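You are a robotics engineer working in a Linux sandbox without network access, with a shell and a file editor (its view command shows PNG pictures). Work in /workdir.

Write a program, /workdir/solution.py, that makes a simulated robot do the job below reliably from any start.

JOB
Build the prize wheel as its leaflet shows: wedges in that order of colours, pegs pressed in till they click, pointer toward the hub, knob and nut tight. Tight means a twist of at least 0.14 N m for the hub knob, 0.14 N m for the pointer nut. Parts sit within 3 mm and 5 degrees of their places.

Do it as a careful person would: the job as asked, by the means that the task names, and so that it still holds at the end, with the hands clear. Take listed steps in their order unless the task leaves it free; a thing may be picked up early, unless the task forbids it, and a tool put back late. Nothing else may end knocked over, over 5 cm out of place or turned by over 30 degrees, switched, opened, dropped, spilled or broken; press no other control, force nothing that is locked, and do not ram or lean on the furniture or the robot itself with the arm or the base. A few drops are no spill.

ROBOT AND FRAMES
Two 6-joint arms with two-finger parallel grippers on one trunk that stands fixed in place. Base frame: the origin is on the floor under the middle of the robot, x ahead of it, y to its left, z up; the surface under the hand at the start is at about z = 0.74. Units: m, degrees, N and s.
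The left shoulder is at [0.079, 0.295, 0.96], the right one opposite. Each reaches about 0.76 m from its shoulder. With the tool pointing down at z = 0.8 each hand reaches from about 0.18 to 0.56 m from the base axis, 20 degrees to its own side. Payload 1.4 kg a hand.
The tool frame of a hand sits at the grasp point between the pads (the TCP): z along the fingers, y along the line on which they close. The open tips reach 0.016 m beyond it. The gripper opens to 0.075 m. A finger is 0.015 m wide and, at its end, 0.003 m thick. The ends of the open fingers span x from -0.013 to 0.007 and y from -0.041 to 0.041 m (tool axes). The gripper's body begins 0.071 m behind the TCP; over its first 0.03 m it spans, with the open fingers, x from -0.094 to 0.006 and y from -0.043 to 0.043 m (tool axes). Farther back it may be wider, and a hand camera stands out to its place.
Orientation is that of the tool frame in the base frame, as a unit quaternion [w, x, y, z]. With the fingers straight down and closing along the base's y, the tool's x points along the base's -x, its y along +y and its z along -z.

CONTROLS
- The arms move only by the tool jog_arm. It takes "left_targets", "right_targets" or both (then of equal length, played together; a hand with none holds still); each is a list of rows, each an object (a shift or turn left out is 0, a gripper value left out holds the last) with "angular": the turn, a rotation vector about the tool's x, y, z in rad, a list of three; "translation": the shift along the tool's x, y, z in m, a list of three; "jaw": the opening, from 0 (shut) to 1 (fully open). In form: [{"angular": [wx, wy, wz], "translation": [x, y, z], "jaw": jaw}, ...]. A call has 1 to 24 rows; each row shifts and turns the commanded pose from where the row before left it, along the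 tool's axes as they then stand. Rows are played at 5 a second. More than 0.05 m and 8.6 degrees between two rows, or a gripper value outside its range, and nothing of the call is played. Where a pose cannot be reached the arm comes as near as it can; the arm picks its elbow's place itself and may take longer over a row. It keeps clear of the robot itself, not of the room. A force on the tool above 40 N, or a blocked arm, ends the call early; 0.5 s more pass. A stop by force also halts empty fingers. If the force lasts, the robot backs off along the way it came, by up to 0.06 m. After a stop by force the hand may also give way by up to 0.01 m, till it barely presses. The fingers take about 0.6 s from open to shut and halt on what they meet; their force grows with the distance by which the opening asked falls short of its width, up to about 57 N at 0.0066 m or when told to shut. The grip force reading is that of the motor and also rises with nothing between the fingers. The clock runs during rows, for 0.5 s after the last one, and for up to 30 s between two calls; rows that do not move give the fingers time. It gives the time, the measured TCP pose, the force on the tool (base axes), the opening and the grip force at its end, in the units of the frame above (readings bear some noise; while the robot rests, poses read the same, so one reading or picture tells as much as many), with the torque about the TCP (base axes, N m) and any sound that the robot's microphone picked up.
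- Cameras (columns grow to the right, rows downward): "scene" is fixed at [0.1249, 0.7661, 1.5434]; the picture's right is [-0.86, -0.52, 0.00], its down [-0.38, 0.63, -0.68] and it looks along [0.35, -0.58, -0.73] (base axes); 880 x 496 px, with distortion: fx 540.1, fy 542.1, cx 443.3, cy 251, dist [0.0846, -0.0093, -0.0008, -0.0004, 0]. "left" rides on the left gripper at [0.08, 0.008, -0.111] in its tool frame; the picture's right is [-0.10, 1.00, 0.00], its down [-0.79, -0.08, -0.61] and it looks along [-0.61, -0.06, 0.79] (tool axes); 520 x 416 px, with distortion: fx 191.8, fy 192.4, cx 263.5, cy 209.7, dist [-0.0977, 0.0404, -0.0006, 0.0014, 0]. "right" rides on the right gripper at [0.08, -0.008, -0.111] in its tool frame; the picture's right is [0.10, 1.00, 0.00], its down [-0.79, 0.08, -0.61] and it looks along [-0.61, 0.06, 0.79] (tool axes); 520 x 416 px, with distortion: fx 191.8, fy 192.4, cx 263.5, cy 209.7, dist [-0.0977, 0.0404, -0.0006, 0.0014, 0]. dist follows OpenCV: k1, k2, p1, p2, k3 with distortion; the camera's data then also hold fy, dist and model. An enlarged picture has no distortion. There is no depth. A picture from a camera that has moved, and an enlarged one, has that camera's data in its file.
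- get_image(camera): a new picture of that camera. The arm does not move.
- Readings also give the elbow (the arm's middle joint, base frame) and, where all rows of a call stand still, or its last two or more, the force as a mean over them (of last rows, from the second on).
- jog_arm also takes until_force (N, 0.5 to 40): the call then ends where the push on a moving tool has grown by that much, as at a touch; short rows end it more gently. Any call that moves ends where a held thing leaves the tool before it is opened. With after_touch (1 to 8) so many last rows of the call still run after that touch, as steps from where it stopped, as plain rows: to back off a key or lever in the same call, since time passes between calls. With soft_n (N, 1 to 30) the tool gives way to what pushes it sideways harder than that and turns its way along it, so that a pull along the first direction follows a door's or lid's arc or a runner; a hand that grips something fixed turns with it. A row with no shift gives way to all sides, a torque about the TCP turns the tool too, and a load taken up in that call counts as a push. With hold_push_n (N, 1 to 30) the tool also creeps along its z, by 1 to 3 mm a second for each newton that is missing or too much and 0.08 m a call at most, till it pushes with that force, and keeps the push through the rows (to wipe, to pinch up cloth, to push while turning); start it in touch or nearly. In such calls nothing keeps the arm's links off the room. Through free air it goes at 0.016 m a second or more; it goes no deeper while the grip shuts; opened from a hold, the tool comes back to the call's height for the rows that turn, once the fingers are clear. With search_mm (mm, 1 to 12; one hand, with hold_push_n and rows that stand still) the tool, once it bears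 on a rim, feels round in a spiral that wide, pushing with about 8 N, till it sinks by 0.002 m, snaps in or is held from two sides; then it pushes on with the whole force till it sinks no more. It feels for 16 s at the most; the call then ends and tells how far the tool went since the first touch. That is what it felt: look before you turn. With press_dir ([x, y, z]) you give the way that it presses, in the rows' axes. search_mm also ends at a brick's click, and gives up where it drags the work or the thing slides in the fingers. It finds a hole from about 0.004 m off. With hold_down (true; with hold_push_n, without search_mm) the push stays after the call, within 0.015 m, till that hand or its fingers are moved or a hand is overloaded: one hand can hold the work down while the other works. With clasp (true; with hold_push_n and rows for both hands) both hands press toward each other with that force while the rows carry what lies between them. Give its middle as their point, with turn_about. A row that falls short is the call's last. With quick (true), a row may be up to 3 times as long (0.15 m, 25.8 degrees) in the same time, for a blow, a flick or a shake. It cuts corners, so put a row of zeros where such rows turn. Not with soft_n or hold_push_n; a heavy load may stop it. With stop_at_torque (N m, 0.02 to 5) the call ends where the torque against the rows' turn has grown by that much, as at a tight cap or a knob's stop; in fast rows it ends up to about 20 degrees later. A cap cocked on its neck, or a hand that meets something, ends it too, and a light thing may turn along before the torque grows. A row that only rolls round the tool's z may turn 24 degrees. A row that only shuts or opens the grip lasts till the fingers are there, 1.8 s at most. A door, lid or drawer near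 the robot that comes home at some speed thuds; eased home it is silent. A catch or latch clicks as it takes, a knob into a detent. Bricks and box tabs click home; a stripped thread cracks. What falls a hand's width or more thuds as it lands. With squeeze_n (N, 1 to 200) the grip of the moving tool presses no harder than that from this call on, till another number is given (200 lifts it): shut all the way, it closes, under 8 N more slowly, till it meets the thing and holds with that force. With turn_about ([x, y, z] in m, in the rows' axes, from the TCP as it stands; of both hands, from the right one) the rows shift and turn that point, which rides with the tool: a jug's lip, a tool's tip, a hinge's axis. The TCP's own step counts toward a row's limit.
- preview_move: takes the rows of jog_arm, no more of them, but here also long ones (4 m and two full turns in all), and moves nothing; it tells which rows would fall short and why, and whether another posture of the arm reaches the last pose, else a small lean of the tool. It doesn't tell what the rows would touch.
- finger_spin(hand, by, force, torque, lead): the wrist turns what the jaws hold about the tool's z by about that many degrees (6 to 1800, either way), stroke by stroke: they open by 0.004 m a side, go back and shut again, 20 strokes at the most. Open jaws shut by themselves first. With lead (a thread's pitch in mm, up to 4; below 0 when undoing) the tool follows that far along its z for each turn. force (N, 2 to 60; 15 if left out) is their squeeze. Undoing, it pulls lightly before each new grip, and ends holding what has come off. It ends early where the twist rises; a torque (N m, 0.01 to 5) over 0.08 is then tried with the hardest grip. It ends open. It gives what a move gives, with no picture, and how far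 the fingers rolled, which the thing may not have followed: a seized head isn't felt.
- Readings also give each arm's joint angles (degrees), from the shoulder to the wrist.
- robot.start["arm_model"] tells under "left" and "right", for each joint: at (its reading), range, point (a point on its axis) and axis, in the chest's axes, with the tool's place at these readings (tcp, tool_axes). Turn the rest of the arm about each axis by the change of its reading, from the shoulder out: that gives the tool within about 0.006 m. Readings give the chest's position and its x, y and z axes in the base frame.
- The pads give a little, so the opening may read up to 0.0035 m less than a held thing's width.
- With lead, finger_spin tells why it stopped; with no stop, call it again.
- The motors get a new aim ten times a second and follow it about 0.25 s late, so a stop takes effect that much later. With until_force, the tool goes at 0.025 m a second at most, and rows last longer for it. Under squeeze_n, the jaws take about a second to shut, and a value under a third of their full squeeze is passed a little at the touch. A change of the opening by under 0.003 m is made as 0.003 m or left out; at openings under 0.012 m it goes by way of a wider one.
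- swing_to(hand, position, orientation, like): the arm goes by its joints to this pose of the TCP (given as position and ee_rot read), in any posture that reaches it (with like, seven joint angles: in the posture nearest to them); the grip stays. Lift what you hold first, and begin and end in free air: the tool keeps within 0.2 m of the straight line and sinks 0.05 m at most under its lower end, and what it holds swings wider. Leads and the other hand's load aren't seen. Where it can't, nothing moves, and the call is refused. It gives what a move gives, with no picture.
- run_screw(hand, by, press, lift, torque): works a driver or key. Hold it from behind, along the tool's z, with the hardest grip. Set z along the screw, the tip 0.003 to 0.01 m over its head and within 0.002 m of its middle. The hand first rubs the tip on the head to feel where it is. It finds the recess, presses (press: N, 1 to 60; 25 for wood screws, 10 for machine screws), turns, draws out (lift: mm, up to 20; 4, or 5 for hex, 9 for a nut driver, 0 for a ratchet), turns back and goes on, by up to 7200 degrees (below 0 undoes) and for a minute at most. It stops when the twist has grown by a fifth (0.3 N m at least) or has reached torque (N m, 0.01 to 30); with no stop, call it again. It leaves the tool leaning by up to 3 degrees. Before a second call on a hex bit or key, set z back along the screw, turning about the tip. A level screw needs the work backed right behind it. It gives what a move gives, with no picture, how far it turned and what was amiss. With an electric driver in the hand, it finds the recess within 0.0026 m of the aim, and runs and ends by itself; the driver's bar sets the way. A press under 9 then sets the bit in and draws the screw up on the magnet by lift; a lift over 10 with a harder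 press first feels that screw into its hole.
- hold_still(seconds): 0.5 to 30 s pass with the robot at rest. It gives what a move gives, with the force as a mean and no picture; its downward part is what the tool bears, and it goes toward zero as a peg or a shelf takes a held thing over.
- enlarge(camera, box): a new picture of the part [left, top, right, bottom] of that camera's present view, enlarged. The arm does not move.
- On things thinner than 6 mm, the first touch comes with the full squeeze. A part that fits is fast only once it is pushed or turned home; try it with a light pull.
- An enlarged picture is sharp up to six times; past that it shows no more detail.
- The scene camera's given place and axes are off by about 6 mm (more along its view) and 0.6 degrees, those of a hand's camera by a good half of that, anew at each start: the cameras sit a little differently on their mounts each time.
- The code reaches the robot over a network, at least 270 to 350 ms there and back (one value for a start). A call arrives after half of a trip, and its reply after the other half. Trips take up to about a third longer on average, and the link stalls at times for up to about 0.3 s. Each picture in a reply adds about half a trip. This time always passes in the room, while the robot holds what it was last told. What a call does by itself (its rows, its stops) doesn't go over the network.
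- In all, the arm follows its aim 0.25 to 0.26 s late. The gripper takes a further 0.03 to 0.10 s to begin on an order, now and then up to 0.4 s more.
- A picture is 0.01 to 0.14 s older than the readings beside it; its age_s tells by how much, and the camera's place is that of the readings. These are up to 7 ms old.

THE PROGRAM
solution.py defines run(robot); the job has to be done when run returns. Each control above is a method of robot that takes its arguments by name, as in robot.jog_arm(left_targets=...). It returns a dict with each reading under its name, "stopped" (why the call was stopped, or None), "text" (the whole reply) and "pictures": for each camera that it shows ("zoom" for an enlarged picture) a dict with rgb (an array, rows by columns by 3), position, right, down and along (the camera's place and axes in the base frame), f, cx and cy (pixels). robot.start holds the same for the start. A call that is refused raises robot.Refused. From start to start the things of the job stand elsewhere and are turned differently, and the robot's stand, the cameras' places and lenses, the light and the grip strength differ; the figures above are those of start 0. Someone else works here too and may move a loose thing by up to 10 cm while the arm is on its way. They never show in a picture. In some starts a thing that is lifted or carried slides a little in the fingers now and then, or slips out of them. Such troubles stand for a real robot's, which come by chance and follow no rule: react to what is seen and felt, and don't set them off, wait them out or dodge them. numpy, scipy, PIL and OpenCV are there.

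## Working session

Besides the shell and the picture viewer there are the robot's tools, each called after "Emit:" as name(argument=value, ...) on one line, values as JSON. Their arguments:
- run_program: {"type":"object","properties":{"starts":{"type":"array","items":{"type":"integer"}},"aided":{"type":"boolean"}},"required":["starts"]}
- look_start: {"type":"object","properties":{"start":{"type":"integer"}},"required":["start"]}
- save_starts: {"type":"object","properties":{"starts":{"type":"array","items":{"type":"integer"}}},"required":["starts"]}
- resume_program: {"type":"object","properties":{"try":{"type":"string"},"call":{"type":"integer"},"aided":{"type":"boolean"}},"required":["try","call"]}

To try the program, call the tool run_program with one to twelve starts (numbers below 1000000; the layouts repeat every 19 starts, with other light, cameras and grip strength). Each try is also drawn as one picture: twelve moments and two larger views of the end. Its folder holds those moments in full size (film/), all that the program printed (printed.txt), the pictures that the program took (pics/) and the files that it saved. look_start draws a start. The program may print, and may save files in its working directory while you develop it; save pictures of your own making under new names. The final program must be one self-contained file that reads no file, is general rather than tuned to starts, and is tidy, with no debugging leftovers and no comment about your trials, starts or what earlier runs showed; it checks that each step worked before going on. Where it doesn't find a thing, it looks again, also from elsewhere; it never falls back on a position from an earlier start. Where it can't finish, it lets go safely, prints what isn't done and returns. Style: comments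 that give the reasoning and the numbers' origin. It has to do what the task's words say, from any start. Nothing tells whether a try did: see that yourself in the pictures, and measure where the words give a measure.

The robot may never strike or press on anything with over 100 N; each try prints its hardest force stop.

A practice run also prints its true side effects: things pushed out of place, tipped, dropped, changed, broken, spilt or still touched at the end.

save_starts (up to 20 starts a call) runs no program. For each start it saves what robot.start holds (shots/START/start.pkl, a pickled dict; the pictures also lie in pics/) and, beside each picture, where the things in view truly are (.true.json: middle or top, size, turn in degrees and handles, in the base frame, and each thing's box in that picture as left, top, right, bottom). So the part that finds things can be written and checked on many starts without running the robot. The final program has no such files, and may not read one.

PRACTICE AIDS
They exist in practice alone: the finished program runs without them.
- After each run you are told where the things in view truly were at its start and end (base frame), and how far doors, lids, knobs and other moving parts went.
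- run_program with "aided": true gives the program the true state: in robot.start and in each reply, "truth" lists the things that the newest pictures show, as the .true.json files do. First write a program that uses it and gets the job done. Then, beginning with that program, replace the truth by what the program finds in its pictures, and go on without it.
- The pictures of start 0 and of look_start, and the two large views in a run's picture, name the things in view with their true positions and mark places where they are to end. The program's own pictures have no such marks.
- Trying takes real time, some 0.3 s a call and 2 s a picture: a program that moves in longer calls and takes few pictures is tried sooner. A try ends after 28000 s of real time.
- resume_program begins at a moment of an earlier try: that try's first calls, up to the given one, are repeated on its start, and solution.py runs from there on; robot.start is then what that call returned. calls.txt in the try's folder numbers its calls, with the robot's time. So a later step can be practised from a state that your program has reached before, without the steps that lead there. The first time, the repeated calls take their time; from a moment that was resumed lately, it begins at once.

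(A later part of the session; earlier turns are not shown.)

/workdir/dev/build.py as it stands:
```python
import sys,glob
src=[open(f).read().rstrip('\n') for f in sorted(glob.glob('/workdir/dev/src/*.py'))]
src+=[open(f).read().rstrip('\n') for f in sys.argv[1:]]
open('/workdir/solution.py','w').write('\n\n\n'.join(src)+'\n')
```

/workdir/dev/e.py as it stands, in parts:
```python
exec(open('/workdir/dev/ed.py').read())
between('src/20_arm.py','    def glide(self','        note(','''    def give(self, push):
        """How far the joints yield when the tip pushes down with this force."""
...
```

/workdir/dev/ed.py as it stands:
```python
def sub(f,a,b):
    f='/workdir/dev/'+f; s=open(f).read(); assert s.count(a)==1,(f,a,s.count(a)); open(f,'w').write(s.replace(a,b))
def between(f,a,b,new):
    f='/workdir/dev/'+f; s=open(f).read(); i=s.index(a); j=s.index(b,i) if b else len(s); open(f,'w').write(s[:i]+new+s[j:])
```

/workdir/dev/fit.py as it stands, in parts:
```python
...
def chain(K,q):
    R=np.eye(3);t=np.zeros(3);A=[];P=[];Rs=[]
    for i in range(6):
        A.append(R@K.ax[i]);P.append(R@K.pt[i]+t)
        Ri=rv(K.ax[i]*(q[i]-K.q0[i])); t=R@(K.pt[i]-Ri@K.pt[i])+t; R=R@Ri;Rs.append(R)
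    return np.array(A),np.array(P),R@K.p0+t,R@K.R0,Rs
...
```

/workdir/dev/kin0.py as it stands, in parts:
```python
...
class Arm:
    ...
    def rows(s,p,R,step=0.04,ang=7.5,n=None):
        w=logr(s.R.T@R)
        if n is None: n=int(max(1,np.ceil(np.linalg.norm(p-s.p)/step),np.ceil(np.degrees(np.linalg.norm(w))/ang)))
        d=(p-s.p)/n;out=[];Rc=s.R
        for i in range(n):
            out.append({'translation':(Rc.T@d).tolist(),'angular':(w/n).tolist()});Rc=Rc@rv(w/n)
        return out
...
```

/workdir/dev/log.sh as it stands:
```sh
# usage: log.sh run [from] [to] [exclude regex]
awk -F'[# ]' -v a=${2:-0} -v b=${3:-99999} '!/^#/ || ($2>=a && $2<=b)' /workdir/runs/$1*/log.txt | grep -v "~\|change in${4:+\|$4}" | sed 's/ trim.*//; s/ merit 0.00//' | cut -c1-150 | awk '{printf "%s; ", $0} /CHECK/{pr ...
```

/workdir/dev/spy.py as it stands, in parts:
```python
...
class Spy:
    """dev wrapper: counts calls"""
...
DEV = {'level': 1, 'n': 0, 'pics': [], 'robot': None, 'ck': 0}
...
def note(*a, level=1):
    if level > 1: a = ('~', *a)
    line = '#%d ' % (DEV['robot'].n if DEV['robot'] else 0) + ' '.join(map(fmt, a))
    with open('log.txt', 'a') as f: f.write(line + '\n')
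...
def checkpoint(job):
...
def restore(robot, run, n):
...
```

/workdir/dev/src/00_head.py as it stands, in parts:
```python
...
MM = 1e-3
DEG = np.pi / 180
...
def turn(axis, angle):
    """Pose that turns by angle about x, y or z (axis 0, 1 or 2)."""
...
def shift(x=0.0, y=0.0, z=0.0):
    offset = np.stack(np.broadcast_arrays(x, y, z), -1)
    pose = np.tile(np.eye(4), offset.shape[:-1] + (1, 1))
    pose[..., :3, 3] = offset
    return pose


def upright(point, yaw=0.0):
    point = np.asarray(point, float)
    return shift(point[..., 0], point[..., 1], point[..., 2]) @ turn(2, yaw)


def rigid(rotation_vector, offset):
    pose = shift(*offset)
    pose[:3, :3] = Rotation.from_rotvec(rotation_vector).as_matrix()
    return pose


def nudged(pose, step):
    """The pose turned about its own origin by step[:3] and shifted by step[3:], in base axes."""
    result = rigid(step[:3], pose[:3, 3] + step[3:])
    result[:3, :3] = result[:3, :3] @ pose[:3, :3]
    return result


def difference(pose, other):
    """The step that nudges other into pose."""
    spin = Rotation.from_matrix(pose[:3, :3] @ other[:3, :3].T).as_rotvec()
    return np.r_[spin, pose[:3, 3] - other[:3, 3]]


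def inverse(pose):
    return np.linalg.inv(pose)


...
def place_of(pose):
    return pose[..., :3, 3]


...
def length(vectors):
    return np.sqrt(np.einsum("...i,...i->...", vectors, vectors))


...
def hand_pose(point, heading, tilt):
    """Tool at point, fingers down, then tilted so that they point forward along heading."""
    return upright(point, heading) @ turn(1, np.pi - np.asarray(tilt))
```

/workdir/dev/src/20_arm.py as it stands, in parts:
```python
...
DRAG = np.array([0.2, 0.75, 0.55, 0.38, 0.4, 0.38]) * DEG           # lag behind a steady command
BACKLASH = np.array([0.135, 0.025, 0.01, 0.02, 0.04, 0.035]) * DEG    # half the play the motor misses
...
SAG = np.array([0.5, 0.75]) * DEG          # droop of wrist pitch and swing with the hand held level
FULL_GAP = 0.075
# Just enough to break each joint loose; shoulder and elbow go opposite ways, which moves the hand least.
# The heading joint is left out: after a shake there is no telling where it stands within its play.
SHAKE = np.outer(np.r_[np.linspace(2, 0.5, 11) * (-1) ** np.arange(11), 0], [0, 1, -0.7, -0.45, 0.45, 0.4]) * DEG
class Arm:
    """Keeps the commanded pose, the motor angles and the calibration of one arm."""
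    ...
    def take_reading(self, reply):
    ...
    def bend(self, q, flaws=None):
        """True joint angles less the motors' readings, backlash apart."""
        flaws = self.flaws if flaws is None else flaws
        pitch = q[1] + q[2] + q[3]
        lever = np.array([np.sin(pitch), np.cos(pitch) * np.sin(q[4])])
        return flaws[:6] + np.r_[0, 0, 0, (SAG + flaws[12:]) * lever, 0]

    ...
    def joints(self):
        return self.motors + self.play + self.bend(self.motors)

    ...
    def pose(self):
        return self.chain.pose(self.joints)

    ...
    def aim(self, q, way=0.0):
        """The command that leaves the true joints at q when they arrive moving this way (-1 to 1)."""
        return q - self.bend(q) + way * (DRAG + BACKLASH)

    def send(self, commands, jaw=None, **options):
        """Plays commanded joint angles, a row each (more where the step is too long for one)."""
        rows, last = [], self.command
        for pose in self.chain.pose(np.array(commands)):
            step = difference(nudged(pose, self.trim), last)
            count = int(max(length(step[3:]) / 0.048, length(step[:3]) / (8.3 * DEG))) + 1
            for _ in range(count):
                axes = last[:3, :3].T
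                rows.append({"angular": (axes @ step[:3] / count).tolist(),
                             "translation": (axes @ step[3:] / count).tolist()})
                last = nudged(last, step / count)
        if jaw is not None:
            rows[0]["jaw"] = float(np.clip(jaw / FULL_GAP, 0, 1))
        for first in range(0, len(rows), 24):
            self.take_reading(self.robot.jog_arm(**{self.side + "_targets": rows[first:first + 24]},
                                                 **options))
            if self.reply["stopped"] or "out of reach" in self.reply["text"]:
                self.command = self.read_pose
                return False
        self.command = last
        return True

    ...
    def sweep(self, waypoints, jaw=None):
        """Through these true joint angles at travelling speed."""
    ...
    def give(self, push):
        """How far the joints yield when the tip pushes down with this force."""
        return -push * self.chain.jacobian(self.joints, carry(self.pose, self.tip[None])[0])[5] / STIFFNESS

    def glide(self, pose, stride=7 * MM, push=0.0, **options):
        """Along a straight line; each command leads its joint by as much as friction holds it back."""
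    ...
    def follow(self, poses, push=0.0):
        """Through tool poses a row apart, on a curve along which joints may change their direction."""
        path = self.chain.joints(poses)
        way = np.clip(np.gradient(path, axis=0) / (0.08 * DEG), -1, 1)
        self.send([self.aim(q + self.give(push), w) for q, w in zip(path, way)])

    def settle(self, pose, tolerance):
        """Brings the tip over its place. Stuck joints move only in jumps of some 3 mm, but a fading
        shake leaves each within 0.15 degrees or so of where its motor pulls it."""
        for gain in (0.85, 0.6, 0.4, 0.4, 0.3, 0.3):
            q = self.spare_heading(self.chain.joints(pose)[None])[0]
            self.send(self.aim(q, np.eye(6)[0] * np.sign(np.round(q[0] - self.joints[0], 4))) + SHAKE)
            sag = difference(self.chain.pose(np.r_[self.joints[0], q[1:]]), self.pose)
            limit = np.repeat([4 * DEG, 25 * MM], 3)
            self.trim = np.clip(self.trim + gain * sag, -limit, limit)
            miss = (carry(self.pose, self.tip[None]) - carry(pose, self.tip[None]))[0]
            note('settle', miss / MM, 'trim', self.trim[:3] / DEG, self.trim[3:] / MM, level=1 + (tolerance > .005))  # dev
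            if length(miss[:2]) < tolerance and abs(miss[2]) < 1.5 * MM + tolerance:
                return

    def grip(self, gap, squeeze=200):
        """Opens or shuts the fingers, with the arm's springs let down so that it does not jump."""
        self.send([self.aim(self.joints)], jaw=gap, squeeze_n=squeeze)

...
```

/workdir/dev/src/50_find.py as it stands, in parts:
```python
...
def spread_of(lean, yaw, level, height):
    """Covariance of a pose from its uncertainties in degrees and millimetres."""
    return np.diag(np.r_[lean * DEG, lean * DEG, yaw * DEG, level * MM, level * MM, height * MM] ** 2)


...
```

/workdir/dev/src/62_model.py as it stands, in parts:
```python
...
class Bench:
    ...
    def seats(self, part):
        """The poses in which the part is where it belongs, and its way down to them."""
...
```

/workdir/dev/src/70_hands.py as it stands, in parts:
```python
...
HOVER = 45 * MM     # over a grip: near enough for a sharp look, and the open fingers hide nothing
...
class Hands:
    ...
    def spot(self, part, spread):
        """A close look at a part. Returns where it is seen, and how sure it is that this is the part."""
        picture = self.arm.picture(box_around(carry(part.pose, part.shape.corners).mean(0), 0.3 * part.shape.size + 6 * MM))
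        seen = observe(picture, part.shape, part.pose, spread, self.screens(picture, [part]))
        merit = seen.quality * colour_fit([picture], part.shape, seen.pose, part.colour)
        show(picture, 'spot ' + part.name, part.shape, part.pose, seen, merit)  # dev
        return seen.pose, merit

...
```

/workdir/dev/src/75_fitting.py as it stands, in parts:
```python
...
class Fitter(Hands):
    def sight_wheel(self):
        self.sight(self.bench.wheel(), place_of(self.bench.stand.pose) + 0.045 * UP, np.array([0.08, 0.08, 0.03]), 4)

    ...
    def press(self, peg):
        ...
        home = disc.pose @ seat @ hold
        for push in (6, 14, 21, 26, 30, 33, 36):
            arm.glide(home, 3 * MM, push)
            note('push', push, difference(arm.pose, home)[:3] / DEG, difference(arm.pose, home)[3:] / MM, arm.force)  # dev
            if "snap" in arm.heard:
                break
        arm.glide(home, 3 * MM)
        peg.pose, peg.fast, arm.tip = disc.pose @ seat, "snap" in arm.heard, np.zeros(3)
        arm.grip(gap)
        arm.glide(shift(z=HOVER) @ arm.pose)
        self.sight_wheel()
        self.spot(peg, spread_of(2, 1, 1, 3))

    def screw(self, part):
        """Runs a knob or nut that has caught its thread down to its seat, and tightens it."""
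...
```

```bash
cd /workdir; cat > dev/x7.py <<'EOF'
def main(robot):
    robot = DEV['robot'] = Spy(robot)
    arm = Arm(robot, 'right')
    p = np.array([.40, -.15, .2]); h0 = np.arctan2(*(p - arm.chain.base)[1::-1])
    def measure(name, T):
        arm.sweep([arm.chain.joints(T)])
        E = []
        for k in range(3):
            arm.send(arm.aim(arm.chain.joints(T)) + SHAKE * np.ones(6) + np.outer(SHAKE[:, 1], [.5, 0, 0, 0, 0, 0])); E.append(difference(arm.pose, T))
        E = np.mean(E, 0); note(name, T[:3, :3].T @ E[:3] / DEG, T[:3, :3].T @ E[3:] / MM)
    T = hand_pose(p, h0 + 30 * DEG, 0)
    measure('start', T)
    def cycles(name, step):
        U = T @ rigid(np.array(step[:3]) * DEG, np.array(step[3:]) * MM); q = arm.chain.joints(np.array([U, T]))
        for k in range(4): arm.send([arm.aim(v) for v in q] * 12)
        measure(name, T)
    cycles('roll+shift', [0, 0, 7, 20, 0, 0])
    cycles('roll+pitch', [0, 4, 6, 0, 0, 0])
    cycles('pitch+shift', [0, 3, 0, 0, 0, 10])
    cycles('all', [2, 3, 5, 12, -7, 10])
    for k in range(10): arm.take_reading(robot.jog_arm(right_targets=[{'angular': [0, 0, .0001]}] * 24))
    measure('tiny .0001: 1.4 if exact, 2.4 if .01 deg', T)
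    for k in range(10): arm.take_reading(robot.jog_arm(right_targets=[{'translation': [0.00006, 0, 0]}] * 12))
    measure('tiny .06mm: 7.2 if exact, 12 if .1mm', T)
EOF
python - <<'EOF'
exec(open('/workdir/dev/ed.py').read())
between('src/20_arm.py','''        for pose in self.chain.pose(np.array(commands)):''','''        if jaw is not None:
            rows[0]''','''        for pose in self.chain.pose(np.array(commands)):
            step = difference(nudged(pose, self.trim), last)
            count = int(max(length(step[3:]) / 0.048, length(step[:3]) / (8.3 * DEG))) + 1
            for _ in range(count):
                # The robot rounds each row to 0.01 degrees and 0.1 mm, which would add up unnoticed.
                angular, translation = np.round(step.reshape(2, 3) @ last[:3, :3] / count / ROW_GRAIN) * ROW_GRAIN
                rows.append({"angular": angular.tolist(), "translation": translation.tolist()})
                last = last @ rigid(angular, translation)
''')
sub('src/20_arm.py','FULL_GAP = 0.075\n','FULL_GAP = 0.075\nROW_GRAIN = np.array([[0.01 * DEG], [0.1 * MM]])\n')
EOF
python dev/build.py dev/spy.py dev/x7.py
```

```text
(no output)
```

Emit:
run_program(starts=[1])

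```text
start 1: the program ran to its end; ended at 258 s after 64 calls; force stops 0; side effects: none; picture: runs/036_start1/film.png
truly, at the start (base frame, m): wheel stand middle [0.54, -0.081, 0.79], turned -90.0 degrees; thrust bearing middle [0.303, 0.042, 0.746], turned 5.0 degrees; wheel disc middle [0.596, 0.203, 0.756], turned 154.0 degrees; prize wedge middle [0.563, -0.271, 0.746], turned 106.0 degrees; prize wedge middle [0.349, -0.373, 0.746], turned 12.0 degrees; prize wedge middle [0.439, -0.36, 0.746], turned 18.0 degrees; prize wedge middle [0.34, -0.266, 0.746], turned -167.0 degrees; prize wedge middle [0.536, -0.399, 0.746], turned -113.0 degrees; prize wedge middle [0.429, -0.255, 0.746], turned -175.0 degrees; hub collar middle [0.355, -0.189, 0.745], turned 147.0 degrees; pointer post middle [0.388, -0.066, 0.77], turned 37.0 degrees; pointer middle [0.429, 0.139, 0.745], turned -164.0 degrees; wheel peg middle [0.327, -0.04, 0.747], turned 144.0 degrees; wheel peg middle [0.557, 0.063, 0.747], turned 164.0 degrees; wheel peg middle [0.414, 0.249, 0.747], turned 85.0 degrees; wheel peg middle [0.4, -0.167, 0.747], turned 159.0 degrees
truly, at the end (base frame, m): wheel stand middle [0.54, -0.081, 0.79], turned -90.0 degrees; thrust bearing middle [0.303, 0.042, 0.746], turned 5.0 degrees; wheel disc middle [0.596, 0.203, 0.756], turned 154.0 degrees; prize wedge middle [0.563, -0.271, 0.746], turned 106.0 degrees; prize wedge middle [0.349, -0.373, 0.746], turned 12.0 degrees; prize wedge middle [0.439, -0.36, 0.746], turned 18.0 degrees; prize wedge middle [0.34, -0.266, 0.746], turned -167.0 degrees; prize wedge middle [0.536, -0.399, 0.746], turned -113.0 degrees; prize wedge middle [0.429, -0.255, 0.746], turned -175.0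 degrees; hub collar middle [0.355, -0.189, 0.745], turned 147.0 degrees; pointer post middle [0.388, -0.066, 0.77], turned 37.0 degrees; pointer middle [0.429, 0.139, 0.745], turned -164.0 degrees; wheel peg middle [0.327, -0.04, 0.747], turned 144.0 degrees; wheel peg middle [0.557, 0.063, 0.747], turned 164.0 degrees; wheel peg middle [0.414, 0.249, 0.747], turned 85.0 degrees; wheel peg middle [0.4, -0.167, 0.747], turned 159.0 degrees
```

```bash
cd /workdir; cat runs/036*/log.txt
```

```text
#4 start [-0.2 0.2 0.2] [0.5 -0.4 1.1]
#12 roll+shift [-0.2 0.2 0.2] [1.2 -0.5 0.7]
#20 roll+pitch [-0.1 0.3 0.1] [0.9 0.2 1.4]
#28 pitch+shift [-0.2 0.3 -0.0] [0.4 0.5 1.4]
#36 all [-0.2 0.2 0.1] [0.5 -0.2 1.0]
#50 tiny .0001: 1.4 if exact, 2.4 if .01 deg [-0.2 0.2 2.3] [-0.3 0.5 0.5]
#64 tiny .06mm: 7.2 if exact, 12 if .1mm [-0.3 0.4 2.5] [12.5 1.1 1.1]
#64 END
```

```bash
cd /workdir; python - <<'EOF'
exec(open('/workdir/dev/ed.py').read())
sub('src/20_arm.py','''        return q - self.bend(q) + way * (DRAG + BACKLASH)
''','''        return q - self.bend(q) + way * (DRAG + BACKLASH) - (1 - np.abs(way)) * self.play
''')
sub('src/20_arm.py','''            sag = difference(self.chain.pose(np.r_[self.joints[0], q[1:]]), self.pose)
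''','''            sag = difference(self.chain.pose(np.r_[(self.joints[0] + q[0]) / 2, q[1:]]), self.pose)
''')
sub('src/75_fitting.py','''            arm.grip(gap)
            arm.follow(tools[::-1])
''','''            arm.grip(gap)
            arm.follow(tools[::-1])
            if k % 5 == 0: self.spot(part, spread_of(1, 20, 1, 3))  # dev
''')
EOF
cat > dev/x6.py <<'EOF'
def main(robot):
    job = restore(robot, '033_start1', 397); P = job.bench.parts; B = job.bench; arm = job.arm
    knob = P['knob']; goal = B.seats(knob)[0][0]
    tools, gap = job.screw(knob)
    arm.grip(gap); arm.follow(tools[::-1]); checkpoint(job)
    arm.grip(0.0); t = arm.pose; axis = upright(place_of(goal))
    for a in np.arange(0, 14, 1.):
        q = arm.chain.joints(axis @ turn(2, -a * DEG) @ inverse(axis) @ t)
        arm.send([arm.aim(q + arm.give(8), np.eye(6)[5] * np.sign(q[5] - arm.chain.joints(t)[5]))])
        note('twist', a, difference(arm.pose, t)[:3] / DEG, difference(arm.pose, t)[3:] / MM, arm.force, 'Mz %.0f' % (arm.moment[2] * 1000))
        if arm.moment[2] > .36: break
    arm.grip(gap); arm.glide(shift(z=HOVER) @ arm.pose); knob.pose = goal
    job.spot(knob, spread_of(1, 20, 1, 3)); job.sight_wheel(); checkpoint(job)
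EOF
python dev/build.py dev/spy.py dev/x6.py
```

```text
(no output)
```

Emit:
resume_program(try="033_start1", call=397, aided=true)

```text
start 1: the program ran to its end; ended at 1270 s after 211 calls; force stops 0; side effects: none; picture: runs/037_start1/film.png
truly, at the start (base frame, m): wheel stand middle [0.54, -0.081, 0.79], turned -90.0 degrees; thrust bearing middle [0.303, 0.042, 0.746], turned 5.0 degrees; wheel disc middle [0.596, 0.203, 0.756], turned 154.0 degrees; prize wedge middle [0.563, -0.271, 0.746], turned 106.0 degrees; prize wedge middle [0.349, -0.373, 0.746], turned 12.0 degrees; prize wedge middle [0.439, -0.36, 0.746], turned 18.0 degrees; prize wedge middle [0.34, -0.266, 0.746], turned -167.0 degrees; prize wedge middle [0.536, -0.399, 0.746], turned -113.0 degrees; prize wedge middle [0.429, -0.255, 0.746], turned -175.0 degrees; hub collar middle [0.355, -0.189, 0.745], turned 147.0 degrees; pointer post middle [0.388, -0.066, 0.77], turned 37.0 degrees; pointer middle [0.429, 0.139, 0.745], turned -164.0 degrees; wheel peg middle [0.327, -0.04, 0.747], turned 144.0 degrees; wheel peg middle [0.557, 0.063, 0.747], turned 164.0 degrees; wheel peg middle [0.414, 0.249, 0.747], turned 85.0 degrees; wheel peg middle [0.4, -0.167, 0.747], turned 159.0 degrees
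truly, at the end (base frame, m): wheel stand middle [0.493, -0.119, 0.79], turned -86.0 degrees; wheel disc middle [0.491, -0.093, 0.789], turned 123.0 degrees; prize wedge middle [0.461, -0.047, 0.791], turned 123.0 degrees; prize wedge middle [0.436, -0.096, 0.791], turned -177.0 degrees; prize wedge middle [0.466, -0.142, 0.791], turned -117.0 degrees; prize wedge middle [0.52, -0.14, 0.791], turned -57.0 degrees; prize wedge middle [0.546, -0.091, 0.791], turned 3.0 degrees; prize wedge middle [0.516, -0.044, 0.791], turned 63.0 degrees; hub collar middle [0.491, -0.093, 0.81], turned -80.0 degrees; pointer post middle [0.388, -0.066, 0.77], turned 37.0 degrees; pointer middle [0.429, 0.139, 0.745], turned -164.0 degrees; wheel peg middle [0.327, -0.04, 0.747], turned 144.0 degrees; wheel peg middle [0.557, 0.063, 0.747], turned 164.0 degrees; wheel peg middle [0.414, 0.249, 0.747], turned 85.0 degrees; wheel peg middle [0.509, -0.328, 0.747], turned 7.0 degrees; wheel peg middle [0.37, 0.315, 0.747], turned 160.0 degrees
```

```bash
cd /workdir; bash dev/log.sh 037 | cut -c1-7000
```

```text
#397 SCREW knob right 2.66; sight disc q 0.67 [-0.0 0.0 0.1] [-0.4 -1.4 -0.2]; settle [-2.0 -1.7 -0.9]; settle [1.5 0.5 0.9]; settle [-0.2 -0.5 -0.8]; reach knob [0.4 -0.4 1.8]; joints [30.6 46.7 70.0 63.9 -1.3 -108.3]; stroke 0 [0.4 -0.4 1.8] [0.2 -0.6 1.6] gap 29.10 Mz 100; spot knob q 0.86 merit 0.60 [0.3 0.4 5.0] [0.8 -1.2 -0.6]; stroke 1 [0.8 -2.7 -1.0] [0.2 -0.0 -1.3] gap 29.10 Mz 110; settle [-0.1 -0.5 -0.8]; stroke 2 [-0.1 -0.5 -0.8] [-0.3 1.2 -1.1] gap 29.10 Mz 70; stroke 3 [0.5 -2.7 -1.6] [0.0 -0.2 -1.9] gap 29.10 Mz 110; stroke 4 [1.4 -2.2 -1.1] [-0.2 -0.1 -1.4] gap 29.10 Mz 40; settle [-1.5 -0.9 -0.5]; settle [0.3 0.6 1.9]; stroke 5 [0.3 0.6 1.9] [0.2 0.1 3.2] gap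 29.10 Mz 70; spot knob q 0.84 merit 0.56 [0.3 0.3 -0.5] [0.8 -1.1 -1.7]; stroke 6 [1.8 -2.3 -1.1] [-0.1 -0.6 -1.8] gap 29.40 Mz 90; settle [0.0 -0.3 -1.3]; stroke 7 [0.0 -0.3 -1.3] [-0.0 0.8 -1.1] gap 29.30 Mz 70; stroke 8 [1.3 -2.6 -1.7] [0.1 -0.8 -1.7] gap 29.30 Mz 80; stroke 9 [1.7 -2.2 -0.4] [-0.0 0.0 -1.2] gap 29.40 Mz 130; stroke 10 [2.0 -1.8 -1.0] [0.2 -0.7 1.4] gap 29.10 Mz 100; spot knob q 0.86 merit 0.57 [0.3 0.3 -6.0] [0.5 -1.0 -2.4]; stroke 11 [1.9 -2.6 -0.7] [-0.2 -1.0 -1.3] gap 29.10 Mz 100; stroke 12 [2.5 -2.3 -0.8] [-0.2 -1.4 -1.3] gap 29.30 Mz 80; stroke 13 [1.9 -2.6 -0.5] [0.1 -1.7 0.6] gap 29.30 Mz 110; stroke 14 [1.9 -2.1 -0.1] [0.0 -0.8 -0.8] gap 29.30 Mz 60; stroke 15 [2.1 -1.7 -1.1] [0.2 0.7 -0.3] gap 29.10 Mz 60; spot knob q 0.84 merit 0.56 [0.3 0.3 -10.7] [0.6 -1.0 -3.1]; stroke 16 [2.4 -2.0 -0.5] [-0.0 -1.1 0.0] gap 29.10 Mz 120; stroke 17 [2.3 -1.8 -0.9] [-0.2 -1.2 -0.9] gap 29.40 Mz 90; stroke 18 [1.7 -2.1 -0.7] [0.1 -0.5 1.0] gap 29.10 Mz 110; settle [1.3 0.7 2.6]; stroke 19 [1.3 0.7 2.6] [0.5 1.5 1.8] gap 29.10 Mz 80; stroke 20 [0.1 -2.2 -2.6] [0.0 -0.0 -2.9] gap 29.40 Mz 100; spot knob q 0.84 merit 0.59 [0.2 0.3 -14.3] [0.5 -1.3 -4.3]; stroke 21 [0.1 -1.8 -2.8] [-0.2 0.4 -3.4] gap 29.40 Mz 90; settle [-0.3 -0.0 -0.5]; stroke 22 [-0.3 -0.0 -0.5] [-0.2 1.2 -0.2] gap 29.10 Mz 100; settle [0.3 0.6 -0.4]; stroke 23 [0.3 0.6 -0.4] [-0.1 1.5 -2.3] gap 29.40 Mz 100; settle [-0.4 -0.7 0.7]; stroke 24 [-0.4 -0.7 0.7] [0.2 1.2 0.8] gap 29.10 Mz 90; settle [-0.4 -0.2 -0.8]; stroke 25 [-0.4 -0.2 -0.8] [0.4 0.6 -0.2] gap 29.10 Mz 80; spot knob q 0.78 merit 0.54 [0.5 0.3 14.1] [0.6 -0.9 -5.2]; settle [-0.3 -0.3 -1.5]; stroke 26 [-0.3 -0.3 -1.5] [0.6 1.3 0.1] gap 29.10 Mz 80; stroke 27 [1.6 -2.5 -0.7] [0.2 -0.3 0.9] gap 29.40 Mz 110; stroke 28 [1.5 -2.4 -1.2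] [0.2 -0.3 -1.4] gap 29.40 Mz 40; stroke 29 [0.4 -2.0 -1.0] [0.1 0.3 -1.1] gap 29.10 Mz 110; stroke 30 [1.8 -2.0 -1.6] [0.3 0.1 -0.5] gap 29.10 Mz 110; spot knob q 0.83 merit 0.57 [0.4 0.3 10.5] [0.5 -1.0 -6.0]; stroke 31 [2.4 -1.7 -0.2] [0.1 -0.8 1.2] gap 29.10 Mz 130; stroke 32 [1.3 -1.1 -0.5] [0.2 0.5 0.9] gap 29.00 Mz 90; stroke 33 [1.5 -2.5 -0.9] [-0.1 -0.2 -1.2] gap 29.10 Mz 60; stroke 34 [2.0 -1.7 -1.1] [-0.1 -0.2 -1.1] gap 29.30 Mz 100; stroke 35 [1.8 -2.6 -0.9] [-0.0 -1.3 1.2] gap 29.40 Mz 90; spot knob q 0.82 merit 0.57 [0.3 0.2 5.9] [0.6 -1.0 -6.9]; settle [0.9 0.8 1.3]; stroke 36 [0.9 0.8 1.3] [0.2 0.7 1.7] gap 29.10 Mz 110; stroke 37 [0.9 -2.4 -2.1] [-0.2 -0.4 -2.8] gap 29.10 Mz 90; stroke 38 [1.3 -1.6 -0.8] [0.1 0.3 0.4] gap 29.10 Mz 110; settle [-0.2 -0.4 -0.2]; stroke 39 [-0.2 -0.4 -0.2] [0.2 1.4 0.1] gap 29.10 Mz 80; stroke 40 [0.3 -2.2 -1.9] [0.7 1.4 -1.0] gap 29.30 Mz 230; CHECKPOINT; 
#591 twist 0.00 [0.1 0.3 0.1] [-1.4 0.8 -1.3] [-4.3 -1.5 5.6] Mz -80; twist 1.00 [0.1 0.3 0.0] [-1.4 0.8 -1.5] [-1.7 -1.3 6.1] Mz 120; twist 2.00 [0.1 0.4 -0.6] [-1.7 0.9 -1.6] [-2.8 -2.6 5.6] Mz 210; twist 3.00 [0.2 0.3 -1.3] [-1.6 1.0 -1.6] [-2.0 -0.5 5.3] Mz 250; twist 4.00 [0.1 0.4 -2.4] [-1.2 1.0 -1.5] [-0.5 0.3 6.2] Mz 270; twist 5.00 [0.2 0.3 -3.2] [-1.4 0.7 -1.5] [-3.1 -1.1 6.1] Mz 260; twist 6.00 [0.2 0.3 -3.8] [-1.4 0.6 -1.5] [0.2 -0.3 7.1] Mz 200; twist 7.00 [0.3 0.2 -5.1] [-1.3 0.8 -1.4] [-0.2 -0.5 6.3] Mz 230; twist 8.00 [0.2 0.3 -5.8] [-1.0 0.8 -1.5] [1.1 0.2 5.9] Mz 270; twist 9.00 [0.2 0.3 -6.6] [-1.6 0.7 -1.5] [-0.7 -0.6 5.7] Mz 280; twist 10.00 [0.0 0.5 -8.2] [-1.7 0.9 -1.7] [-7.4 -3.8 4.7] Mz 300; twist 11.00 [0.1 0.4 -9.1] [-1.6 0.9 -1.5] [-3.5 -1.9 4.6] Mz 270; twist 12.00 [0.2 0.3 -10.1] [-1.6 0.8 -1.5] [-3.8 -1.7 4.6] Mz 250; twist 13.00 [0.3 0.1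 -11.2] [-1.4 0.8 -1.4] [-0.9 -1.3 6.0] Mz 290; spot knob q 0.79 merit 0.60 [0.5 0.2 -19.2] [-0.7 -0.3 -0.1]; sight disc q 0.68 [0.0 0.0 -0.0] [0.0 0.3 0.3]; CHECKPOINT; 
#608 END; 
```

```bash
cd /workdir; grep " T " runs/037*/log.txt | cut -c1-700; grep " T " runs/033*/log.txt | cut -c1-300; grep " T .*stand" runs/030*/log.txt | cut -c1-100; ls runs/037*/ runs/037*/fits; cat runs/037*/printed.txt | head
```

```text
#398 ~ T stand(493,-119,50 y-86 t0) disc(491,-93,49 y123 t0) wedge(462,-47,51 y123 t0) wedge(436,-96,51 y-177 t0) wedge(466,-141,51 y-117 t0) wedge(521,-140,51 y-57 t0) wedge(546,-91,51 y3 t0) wedge(517,-44,51 y63 t0) collar(492,-93,70 y0 t0) post(388,-66,30 y0 t0) pointer(429,139,5 y-164 t0) peg(327,-40,7 y144 t91) peg(557,63,7 y164 t90) peg(414,249,7 y85 t91) peg(509,-328,7 y7 t91) peg(370,315,7 y160 t91)
#373 ~ T stand(493,-119,50 y-86 t0) disc(492,-92,49 y122 t0) wedge(462,-46,51 y123 t0) wedge(437,-95,51 y-178 t0) wedge(466,-141,51 y-118 t0) wedge(521,-139,51 y-57 t0) wedge(546,-90,51 y2 t0) wedge(517,-44,51 y63 t0) collar(491,-93,70 y0 t0) post(388,-66,30 y0 t0) pointer(429,139,5 y-164 t0) peg(32
#341 ~ T stand(493,-119,50 y-86 t0) disc(492,-92,49 y122 t0) wedge(462,-46,51 y123 t0) wedge(437,-95
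runs/037_start1/:
calls.txt
ck
film
film.png
fits
log.txt
pics
printed.txt
solution.py

runs/037_start1/fits:
0400.jpg
0410.jpg
0434.jpg
0456.jpg
0477.jpg
0499.jpg
0524.jpg
0546.jpg
0567.jpg
0607.jpg
0608.jpg
```

```bash
cd /workdir; cat > dev/x6.py <<'EOF'
def main(robot):
    job = restore(robot, '037_start1', 591); P = job.bench.parts; B = job.bench; arm = job.arm
    knob = P['knob']; goal = B.seats(knob)[0][0]; knob.pose = goal
    t = arm.pose; axis = upright(place_of(goal))
    def go(a, push, way=1):
        q = arm.chain.joints(axis @ turn(2, -a * DEG) @ inverse(axis) @ t)
        arm.send([arm.aim(q + arm.give(push), np.eye(6)[5] * way)])
    for a in range(3, 31, 3):
        go(a, 0); note('air', a, difference(arm.pose, t)[2] / DEG, 'Mz %.0f' % (arm.moment[2] * 1000))
    for a in range(27, -1, -3):
        go(a, 0, -1); note('back', a, difference(arm.pose, t)[2] / DEG, 'Mz %.0f' % (arm.moment[2] * 1000))
    job.spot(knob, spread_of(1, 20, 1, 3))
    arm.grip(0.0)
    for a in np.arange(0, 75, 2.):
        go(a, 12)
        note('twist', a, difference(arm.pose, t)[2] / DEG, arm.force[2], 'Mz %.0f' % (arm.moment[2] * 1000))
        if a % 14 == 0: job.spot(knob, spread_of(1, 20, 1, 3))
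        if arm.moment[2] > .8: break
    arm.grip(.045); arm.glide(shift(z=HOVER) @ arm.pose); knob.pose = goal
    job.spot(knob, spread_of(1, 20, 1, 3)); job.sight_wheel()
EOF
python dev/build.py dev/spy.py dev/x6.py
```

```text
(no output)
```

Emit:
resume_program(try="037_start1", call=591, aided=true)

```text
start 1: the program ran to its end; ended at 1251 s after 0 calls; force stops 0; side effects: pw knob is still touched; picture: runs/038_start1/film.png
truly, at the start (base frame, m): wheel stand middle [0.54, -0.081, 0.79], turned -90.0 degrees; thrust bearing middle [0.303, 0.042, 0.746], turned 5.0 degrees; wheel disc middle [0.596, 0.203, 0.756], turned 154.0 degrees; prize wedge middle [0.563, -0.271, 0.746], turned 106.0 degrees; prize wedge middle [0.349, -0.373, 0.746], turned 12.0 degrees; prize wedge middle [0.439, -0.36, 0.746], turned 18.0 degrees; prize wedge middle [0.34, -0.266, 0.746], turned -167.0 degrees; prize wedge middle [0.536, -0.399, 0.746], turned -113.0 degrees; prize wedge middle [0.429, -0.255, 0.746], turned -175.0 degrees; hub collar middle [0.355, -0.189, 0.745], turned 147.0 degrees; pointer post middle [0.388, -0.066, 0.77], turned 37.0 degrees; pointer middle [0.429, 0.139, 0.745], turned -164.0 degrees; wheel peg middle [0.327, -0.04, 0.747], turned 144.0 degrees; wheel peg middle [0.557, 0.063, 0.747], turned 164.0 degrees; wheel peg middle [0.414, 0.249, 0.747], turned 85.0 degrees; wheel peg middle [0.4, -0.167, 0.747], turned 159.0 degrees
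truly, at the end (base frame, m): wheel stand middle [0.493, -0.119, 0.79], turned -86.0 degrees; wheel disc middle [0.491, -0.093, 0.789], turned 123.0 degrees; prize wedge middle [0.461, -0.047, 0.791], turned 123.0 degrees; prize wedge middle [0.436, -0.096, 0.791], turned -177.0 degrees; prize wedge middle [0.466, -0.142, 0.791], turned -117.0 degrees; prize wedge middle [0.52, -0.14, 0.791], turned -57.0 degrees; prize wedge middle [0.546, -0.091, 0.791], turned 3.0 degrees; prize wedge middle [0.516, -0.044, 0.791], turned 63.0 degrees; hub collar middle [0.491, -0.093, 0.81], turned -80.0 degrees; pointer post middle [0.388, -0.066, 0.77], turned 37.0 degrees; pointer middle [0.429, 0.139, 0.745], turned -164.0 degrees; wheel peg middle [0.327, -0.04, 0.747], turned 144.0 degrees; wheel peg middle [0.557, 0.063, 0.747], turned 164.0 degrees; wheel peg middle [0.414, 0.249, 0.747], turned 85.0 degrees; wheel peg middle [0.509, -0.328, 0.747], turned 7.0 degrees; wheel peg middle [0.37, 0.315, 0.747], turned 160.0 degrees
failed
```

```bash
cd /workdir; bash dev/log.sh 038 | cut -c1-7000
```

```text
#0 Traceback (most recent call last):;   File "solution.py", line 2020, in run;     try: main(robot);   File "solution.py", line 2026, in main;     job = restore(robot, '037_start1', 591); P = job.bench.parts; B = job.bench; arm = job.arm;   File "solution.py", line 2003, in restore;     s = load(f'/workdir/runs/{run}/ck/{n}.pkl'); robot = DEV['robot'] = Spy(robot, n);   File "solution.py", line 1969, in load;     with open(name, 'rb') as f: return pickle.load(f); FileNotFoundError: [Errno 2] No such file or directory: '/workdir/runs/037_start1/ck/591.pkl'; ; END; 
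```

```bash
cd /workdir; ls runs/037*/ck; N=$(ls runs/037*/ck | sort -n | head -1 | cut -d. -f1); sed -i "s/'037_start1', 591/'037_start1', $N/" dev/x6.py; python dev/build.py dev/spy.py dev/x6.py; echo $N
```

```text
589.pkl
608.pkl
589
```

Emit:
resume_program(try="037_start1", call=589, aided=true)

```text
start 1: the program ran to its end; ended at 1288 s after 38 calls; force stops 0; side effects: none; picture: runs/039_start1/film.png
truly, at the start (base frame, m): wheel stand middle [0.54, -0.081, 0.79], turned -90.0 degrees; thrust bearing middle [0.303, 0.042, 0.746], turned 5.0 degrees; wheel disc middle [0.596, 0.203, 0.756], turned 154.0 degrees; prize wedge middle [0.563, -0.271, 0.746], turned 106.0 degrees; prize wedge middle [0.349, -0.373, 0.746], turned 12.0 degrees; prize wedge middle [0.439, -0.36, 0.746], turned 18.0 degrees; prize wedge middle [0.34, -0.266, 0.746], turned -167.0 degrees; prize wedge middle [0.536, -0.399, 0.746], turned -113.0 degrees; prize wedge middle [0.429, -0.255, 0.746], turned -175.0 degrees; hub collar middle [0.355, -0.189, 0.745], turned 147.0 degrees; pointer post middle [0.388, -0.066, 0.77], turned 37.0 degrees; pointer middle [0.429, 0.139, 0.745], turned -164.0 degrees; wheel peg middle [0.327, -0.04, 0.747], turned 144.0 degrees; wheel peg middle [0.557, 0.063, 0.747], turned 164.0 degrees; wheel peg middle [0.414, 0.249, 0.747], turned 85.0 degrees; wheel peg middle [0.4, -0.167, 0.747], turned 159.0 degrees
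truly, at the end (base frame, m): wheel stand middle [0.493, -0.119, 0.79], turned -86.0 degrees; wheel disc middle [0.491, -0.093, 0.789], turned 123.0 degrees; prize wedge middle [0.461, -0.047, 0.791], turned 123.0 degrees; prize wedge middle [0.436, -0.096, 0.791], turned -177.0 degrees; prize wedge middle [0.466, -0.142, 0.791], turned -117.0 degrees; prize wedge middle [0.52, -0.14, 0.791], turned -57.0 degrees; prize wedge middle [0.545, -0.091, 0.791], turned 3.0 degrees; prize wedge middle [0.516, -0.044, 0.791], turned 63.0 degrees; hub collar middle [0.491, -0.093, 0.81], turned -80.0 degrees; pointer post middle [0.388, -0.066, 0.77], turned 37.0 degrees; pointer middle [0.429, 0.139, 0.745], turned -164.0 degrees; wheel peg middle [0.327, -0.04, 0.747], turned 144.0 degrees; wheel peg middle [0.557, 0.063, 0.747], turned 164.0 degrees; wheel peg middle [0.414, 0.249, 0.747], turned 85.0 degrees; wheel peg middle [0.509, -0.328, 0.747], turned 7.0 degrees; wheel peg middle [0.37, 0.315, 0.747], turned 160.0 degrees
```

```bash
cd /workdir; bash dev/log.sh 039 | cut -c1-7000
```

```text
#590 air 3 -2.68 Mz 30; air 6 -6.14 Mz 70; air 9 -8.62 Mz 40; air 12 -11.91 Mz 50; air 15 -14.89 Mz 60; air 18 -17.73 Mz 40; air 21 -20.92 Mz 50; air 24 -24.07 Mz 80; air 27 -26.61 Mz 70; air 30 -29.85 Mz 60; back 27 -27.32 Mz -10; back 24 -24.39 Mz -80; back 21 -21.24 Mz -90; back 18 -18.04 Mz -100; back 15 -15.22 Mz -20; back 12 -11.83 Mz -40; back 9 -8.93 Mz -30; back 6 -6.02 Mz -80; back 3 -3.10 Mz -70; back 0 -0.11 Mz -60; spot knob q 0.84 merit 0.63 [0.3 0.2 -9.4] [-0.3 0.7 0.4]; twist 0.00 0.10 10.70 Mz 30; spot knob q 0.79 merit 0.55 [0.3 0.2 -8.9] [-2.1 0.7 -1.5]; twist 2.00 -0.38 7.30 Mz 160; twist 4.00 -2.10 7.40 Mz 200; twist 6.00 -4.25 7.90 Mz 270; twist 8.00 -6.10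 8.40 Mz 260; twist 10.00 -7.75 7.90 Mz 320; twist 12.00 -9.90 7.70 Mz 270; twist 14.00 -12.15 8.50 Mz 250; spot knob q 0.83 merit 0.45 [0.1 0.1 -20.5] [-2.1 -0.0 -1.8]; twist 16.00 -12.85 7.80 Mz 490; twist 18.00 -13.37 6.80 Mz 820; spot knob q 0.74 merit 0.58 [0.3 0.2 15.1] [-0.6 0.7 -0.1]; sight disc q 0.69 [0.0 0.0 0.1] [-0.3 -0.0 0.1]; END; 
```

```bash
cd /workdir; cat dev/src/30_calib.py; grep -n "SURVEY" -B3 -A22 runs/016_start15/solution.py | tail -60; cat dev/dry.py dev/fits.py
```

```text
# ---------------------------------------------------------------------------------------------
# Self-calibration: the joint zeros are off by a degree or so, and the room itself is the target
# ---------------------------------------------------------------------------------------------

def feature_tracks(pictures):
    """Spots seen in three or more pictures, as arrays of picture, spot and undistorted place."""
    sift = cv2.SIFT_create(1800, contrastThreshold=0.015)
    pixels, flats, looks = [], [], []
    for picture in pictures:
        spots, look = sift.detectAndCompute(cv2.cvtColor(picture.rgb, cv2.COLOR_RGB2GRAY), None)
        pixels.append(np.array([spot.pt for spot in spots]) - 0.25)    # SIFT's upsampling offset
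        flats.append(picture.undistort(pixels[-1]))
        looks.append(np.sqrt(look / look.sum(1, keepdims=True)))
    first = np.cumsum([0] + [len(flat) for flat in flats])
    links = []
    for i, j in itertools.combinations(range(len(pictures)), 2):
        likeness = looks[i] @ looks[j].T
        best, rows = likeness.argmax(1), np.arange(len(likeness))
        mutual, nearest = likeness.argmax(0)[best] == rows, 1 - likeness[rows, best]
        likeness[rows, best] = 0
        # Lowe's ratio test; a spot that stays put in the picture lies on the hand itself.
        good = mutual & (nearest < 0.6 * (1 - likeness.max(1))) & (length(pixels[i] - pixels[j][best]) > 4)
        a, b = rows[good], best[good]
        if len(a) >= 20:
            _, fits = cv2.findEssentialMat(flats[i][a], flats[j][b], np.eye(3), cv2.RANSAC, 0.99,
                                           1 / pictures[i].focal[0], 40)
            if fits is not None and fits.sum() >= 20:
                links.append(np.c_[first[i] + a, first[j] + b][fits[:, 0] > 0])
    graph = scipy.sparse.coo_matrix((np.ones(sum(map(len, links))), np.vstack(links).T), (first[-1],) * 2)
    spot = scipy.sparse.csgraph.connected_components(graph, directed=False)[1]
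    view = np.repeat(np.arange(len(pictures)), np.diff(first))
    views = np.bincount(np.unique(np.c_[spot, view], axis=0)[:, 0])
    keep = ((views >= 3) & (views == np.bincount(spot)))[spot]
    return view[keep], np.unique(spot[keep], return_inverse=True)[1], np.vstack(flats)[keep]


def calibrate(arms, pictures):
    """Bundle adjustment with the arms' flaws as unknowns. Returns the median misfit in pixels.

    Each spot is a direction and an inverse distance from the first camera that saw it, which also
    suits spots across the room. Each picture has a little joint error of its own besides.
    """
    view, spot, seen = feature_tracks(pictures)
    count, flaw_count, focal = len(pictures), len(FLAW_SPREAD), pictures[0].focal[0]
    spread = np.r_[np.tile(FLAW_SPREAD, 2), np.tile(0.02 * DEG + 0.4 * BACKLASH, count)]
    unknowns = np.zeros(len(spread))

    def place_cameras(values):
        for arm, flaws in zip(arms, values[:2 * flaw_count].reshape(2, -1)):
            arm.flaws = flaws
        for picture, extra in zip(pictures, values[2 * flaw_count:].reshape(-1, 6)):
            picture.locate(extra)
        return np.array([picture.pose for picture in pictures])

    # The flaws are small, so how they move the cameras is worked out once.
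    poses, effect = place_cameras(unknowns), np.zeros((count, 6, len(spread)))
    for k, picture in enumerate(pictures):
        effect[k, :, 2 * flaw_count + 6 * k:][:, :6] = picture.arm.chain.jacobian(picture.joints,
                                                                                 place_of(poses[k]))
    for k in range(2 * flaw_count):
        moved = place_cameras(1e-4 * np.eye(len(spread))[k])
        effect[:, :, k] = [difference(a, b) / 1e-4 for a, b in zip(moved, poses)]
    effect = effect.reshape(6 * count, -1)

    rays = np.einsum("nij,nj->ni", poses[view, :3, :3], unit(np.c_[seen, np.ones(len(seen))]))
    first = np.unique(spot, return_index=True)[1]
    anchor, direction = place_of(poses)[view[first]], rays[first]
    trials = np.linspace(0.1, 7, 60)
    baseline = anchor[spot] - place_of(poses)[view]
    nearness = trials[np.argmin([np.bincount(spot, np.minimum(length(
        unit(direction[spot] + trial * baseline) - rays), 0.3)) for trial in trials], axis=0)]

    def blocks(values, columns, total):
        return scipy.sparse.bsr_matrix((values, columns, np.arange(len(values) + 1)),
                                       shape=(values.shape[1] * len(values), values.shape[2] * total))

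    for round_ in range(30):
        poses = place_cameras(unknowns)
        to_camera = np.swapaxes(poses[view, :3, :3], 1, 2)
        baseline = anchor[spot] - place_of(poses)[view]
        sight = direction[spot] + nearness[spot, None] * baseline
        local = np.einsum("nij,nj->ni", to_camera, sight)
        depth = np.maximum(local[:, 2:], 0.05)
        misfit = (local[:, :2] / depth - seen) * focal
        scale = max(0.5, 10 * 0.8 ** round_)      # outliers are shed step by step
        weight = 1 / (0.6 * scale * np.sqrt(1 + (length(misfit) / scale) ** 2))
        slope = np.concatenate([np.tile(np.eye(2), (len(seen), 1, 1)), -(local[:, :2] / depth)[..., None]], 2)
        slope = slope * (focal * weight[:, None] / depth)[..., None] @ to_camera
        across = unit(np.cross(direction, [0.3, 0.5, 0.8]))
        tangents = np.stack([across, np.cross(direction, across)], 2)
        by_camera = blocks(np.concatenate([slope @ cross_matrix(sight), -slope * nearness[spot, None, None]], 2),
                           view, count).tocsr()
        by_spot = slope @ np.concatenate([tangents[spot], baseline[..., None]], 2)
        normal = np.tile(np.eye(3), (len(first), 1, 1))
        np.add.at(normal, spot, np.swapaxes(by_spot, 1, 2) @ by_spot)
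        loose = blocks(np.linalg.inv(normal), np.arange(len(first)), len(first)).tocsr()
        by_spot = blocks(by_spot, spot, len(first)).tocsr()
        residual, both = (misfit * weight[:, None]).ravel(), by_camera.T @ by_spot
        reduced = (by_camera.T @ by_camera - both @ loose @ both.T).toarray()
        pull = by_camera.T @ residual - both @ (loose @ (by_spot.T @ residual))
        step = -np.linalg.solve(effect.T @ reduced @ effect + np.diag(spread ** -2.0),
                                effect.T @ pull + unknowns / spread ** 2)
        spot_step = -(loose @ (by_spot.T @ residual + both.T @ (effect @ step))).reshape(-1, 3)
        unknowns = unknowns + step
        direction = unit(direction + np.einsum("nij,nj->ni", tangents, spot_step[:, :2]))
        nearness = np.clip(nearness + np.clip(spot_step[:, 2], -1, 1), 0, 10)
    place_cameras(unknowns)
    return np.median(length(misfit))
747-    with open(name, 'rb') as f: return pickle.load(f)
748-
749-
750:SURVEY = [(0.30, 0.42, 0.98, 0, 0), (0.42, 0.50, 0.93, -20, 15), (0.55, 0.36, 0.95, 10, 17), (0.42, 0.35, 0.92, -70, 45),
751-          (0.36, 0.33, 0.93, 0, -15), (0.40, 0.25, 1.03, -55, 20), (0.50, 0.20, 0.93, 10, 15),
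752-          (0.30, 0.17, 0.97, 50, 5), (0.50, 0.10, 0.97, -10, 30), (0.38, 0.08, 0.93, -100, -15),
753-          (0.46, -0.02, 0.96, -15, 35), (0.32, 0.05, 1.0, -20, 15), (0.40, 0.22, 0.92, -15, 55)]
754-def park(a):
755-    s = 1 if a.side == 'left' else -1
756-    a.sweep([a.chain.joints(hand_pose([0.25, 0.42 * s, 0.99], 0.3 * s, 0))])
757-def run(robot):
758-    robot = Spy(robot); t0 = time.time()
759-    arms = [Arm(robot, s) for s in SIDES]; P = []
760-    park(arms[1])
761-    for a in arms:
762-        s = 1 if a.side == 'left' else -1
763:        for x, y, z, h, t in SURVEY:
764-            q = a.chain.joints(hand_pose([x, y * s, z], h * s * DEG, t * DEG))
765-            a.sweep([q]); P.append(a.picture())
766-            if 0: print(a.side, 'slack %.0f' % (a.chain.slack(q) / DEG), (a.joints - q) / DEG, (a.motors - a.chain.joints(a.command)) / DEG, a.reply['stopped'])
767-        park(a)
768-    print('survey', time.time() - t0)
769-    print(calibrate(arms, P), time.time() - t0, robot.n)
770-    save('survey.pkl', (robot, arms, P))
exec(open('dev/lib.py').read())
def bench_of(s):
    arms,poses,inside,H=load(f'dev/found/{s}.pkl');B=Bench(arms);B.inside,B.fixtures=inside,H
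    for k in poses: B.parts[k].pose=poses[k]
    if s==9: B.parts['bearing'].pose=upright([.73,-.157,0]);B.fixtures[(apart(CELLS,[.73,-.157])<.024)]=0
    if s==11: B.parts['peg 6'].pose=upright([.37,.122,.015],-78*DEG)@lying(7,18.5)
    return B
def show(part,leg):
    if np.isinf(leg.cost): return part.name+':FAIL'
    T=part.pose@part.rest.grips[leg.grip];return '%s%s%.0f%s(%.1f)'%(part.name.replace(' wedge','').replace('peg ','p'),leg.arm.side[0].upper(),(np.pi-lean_of(T))/DEG,'' if leg.final else '>',leg.cost)
if __name__=='__main__':
  I=[]
  for s in map(int,sys.argv[1:]):
    B=bench_of(s);t=time.time();out=[];n=0
    site,B.reserved,way=B.choose_site()
    while way:
        legs=[B.plan_aside(p,site) for p in way[:]];k=np.argmin([l.cost for l in legs]);p=way.pop(k);out.append(show(p,legs[k]));p.pose=legs[k].goal;n+=1
    c=grip_costs(B.arms,B.obstacles([B.stand]),B.stand.rest,np.array([B.stand.pose,site])).sum(1).min()
    B.stand.pose=site;B.reserved[:]=0;out.append('| stand %s (%.1f)'%(place_of(site)[:2].round(2),c))
    O=B.obstacles();I.append((np.dstack([np.sqrt(O.heights/.06).clip(0,1)*255]*2+[(B.inside>0)*120]).astype(np.uint8)[::-1,::-1])[50:-20].copy());cv2.putText(I[-1],str(s),(10,40),0,1,(255,255,255),2)
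    groups=[['bearing'],['disc'],[c+' wedge' for c in WEDGE_COLOURS],[f'peg {k+1}' for k in range(6)],['collar'],['knob'],['post'],['pointer'],['nut']]
    for g in groups:
        g=[B.parts[k] for k in g]
        while g:
            legs=[B.plan(p) for p in g];k=np.argmin([l.cost for l in legs]);p=g[k];l=legs[k];out.append(show(p,l));n+=1
            if np.isinf(l.cost) or n>70: g.pop(k);p.pose=l.goal;p.fitted=True;continue
            p.pose=l.goal
            if l.final: p.fitted=True;g.pop(k)
    print(s,'n',n,'t %.0f'%(time.time()-t),' '.join(out))
  pickle.dump(I,open('dev/dry%s.pkl'%sys.argv[1],'wb'))
import sys,glob,cv2,numpy as np
run=glob.glob(f'/workdir/runs/{sys.argv[1]}*')[0];a,b=int(sys.argv[2]),int(sys.argv[3]);cols=int(sys.argv[4]) if len(sys.argv)>4 else 4
F=[f for f in sorted(glob.glob(run+'/fits/*.jpg')) if a<=int(f[-8:-4])<=b][:16]
w=min(520,1600//cols);I=[cv2.resize(cv2.imread(f),(w,w*4//5),interpolation=cv2.INTER_AREA) for f in F]
while len(I)%cols: I.append(I[0]*0)
cv2.imwrite('/workdir/dev/a.png',np.vstack([np.hstack(I[i:i+cols]) for i in range(0,len(I),cols)]))
```

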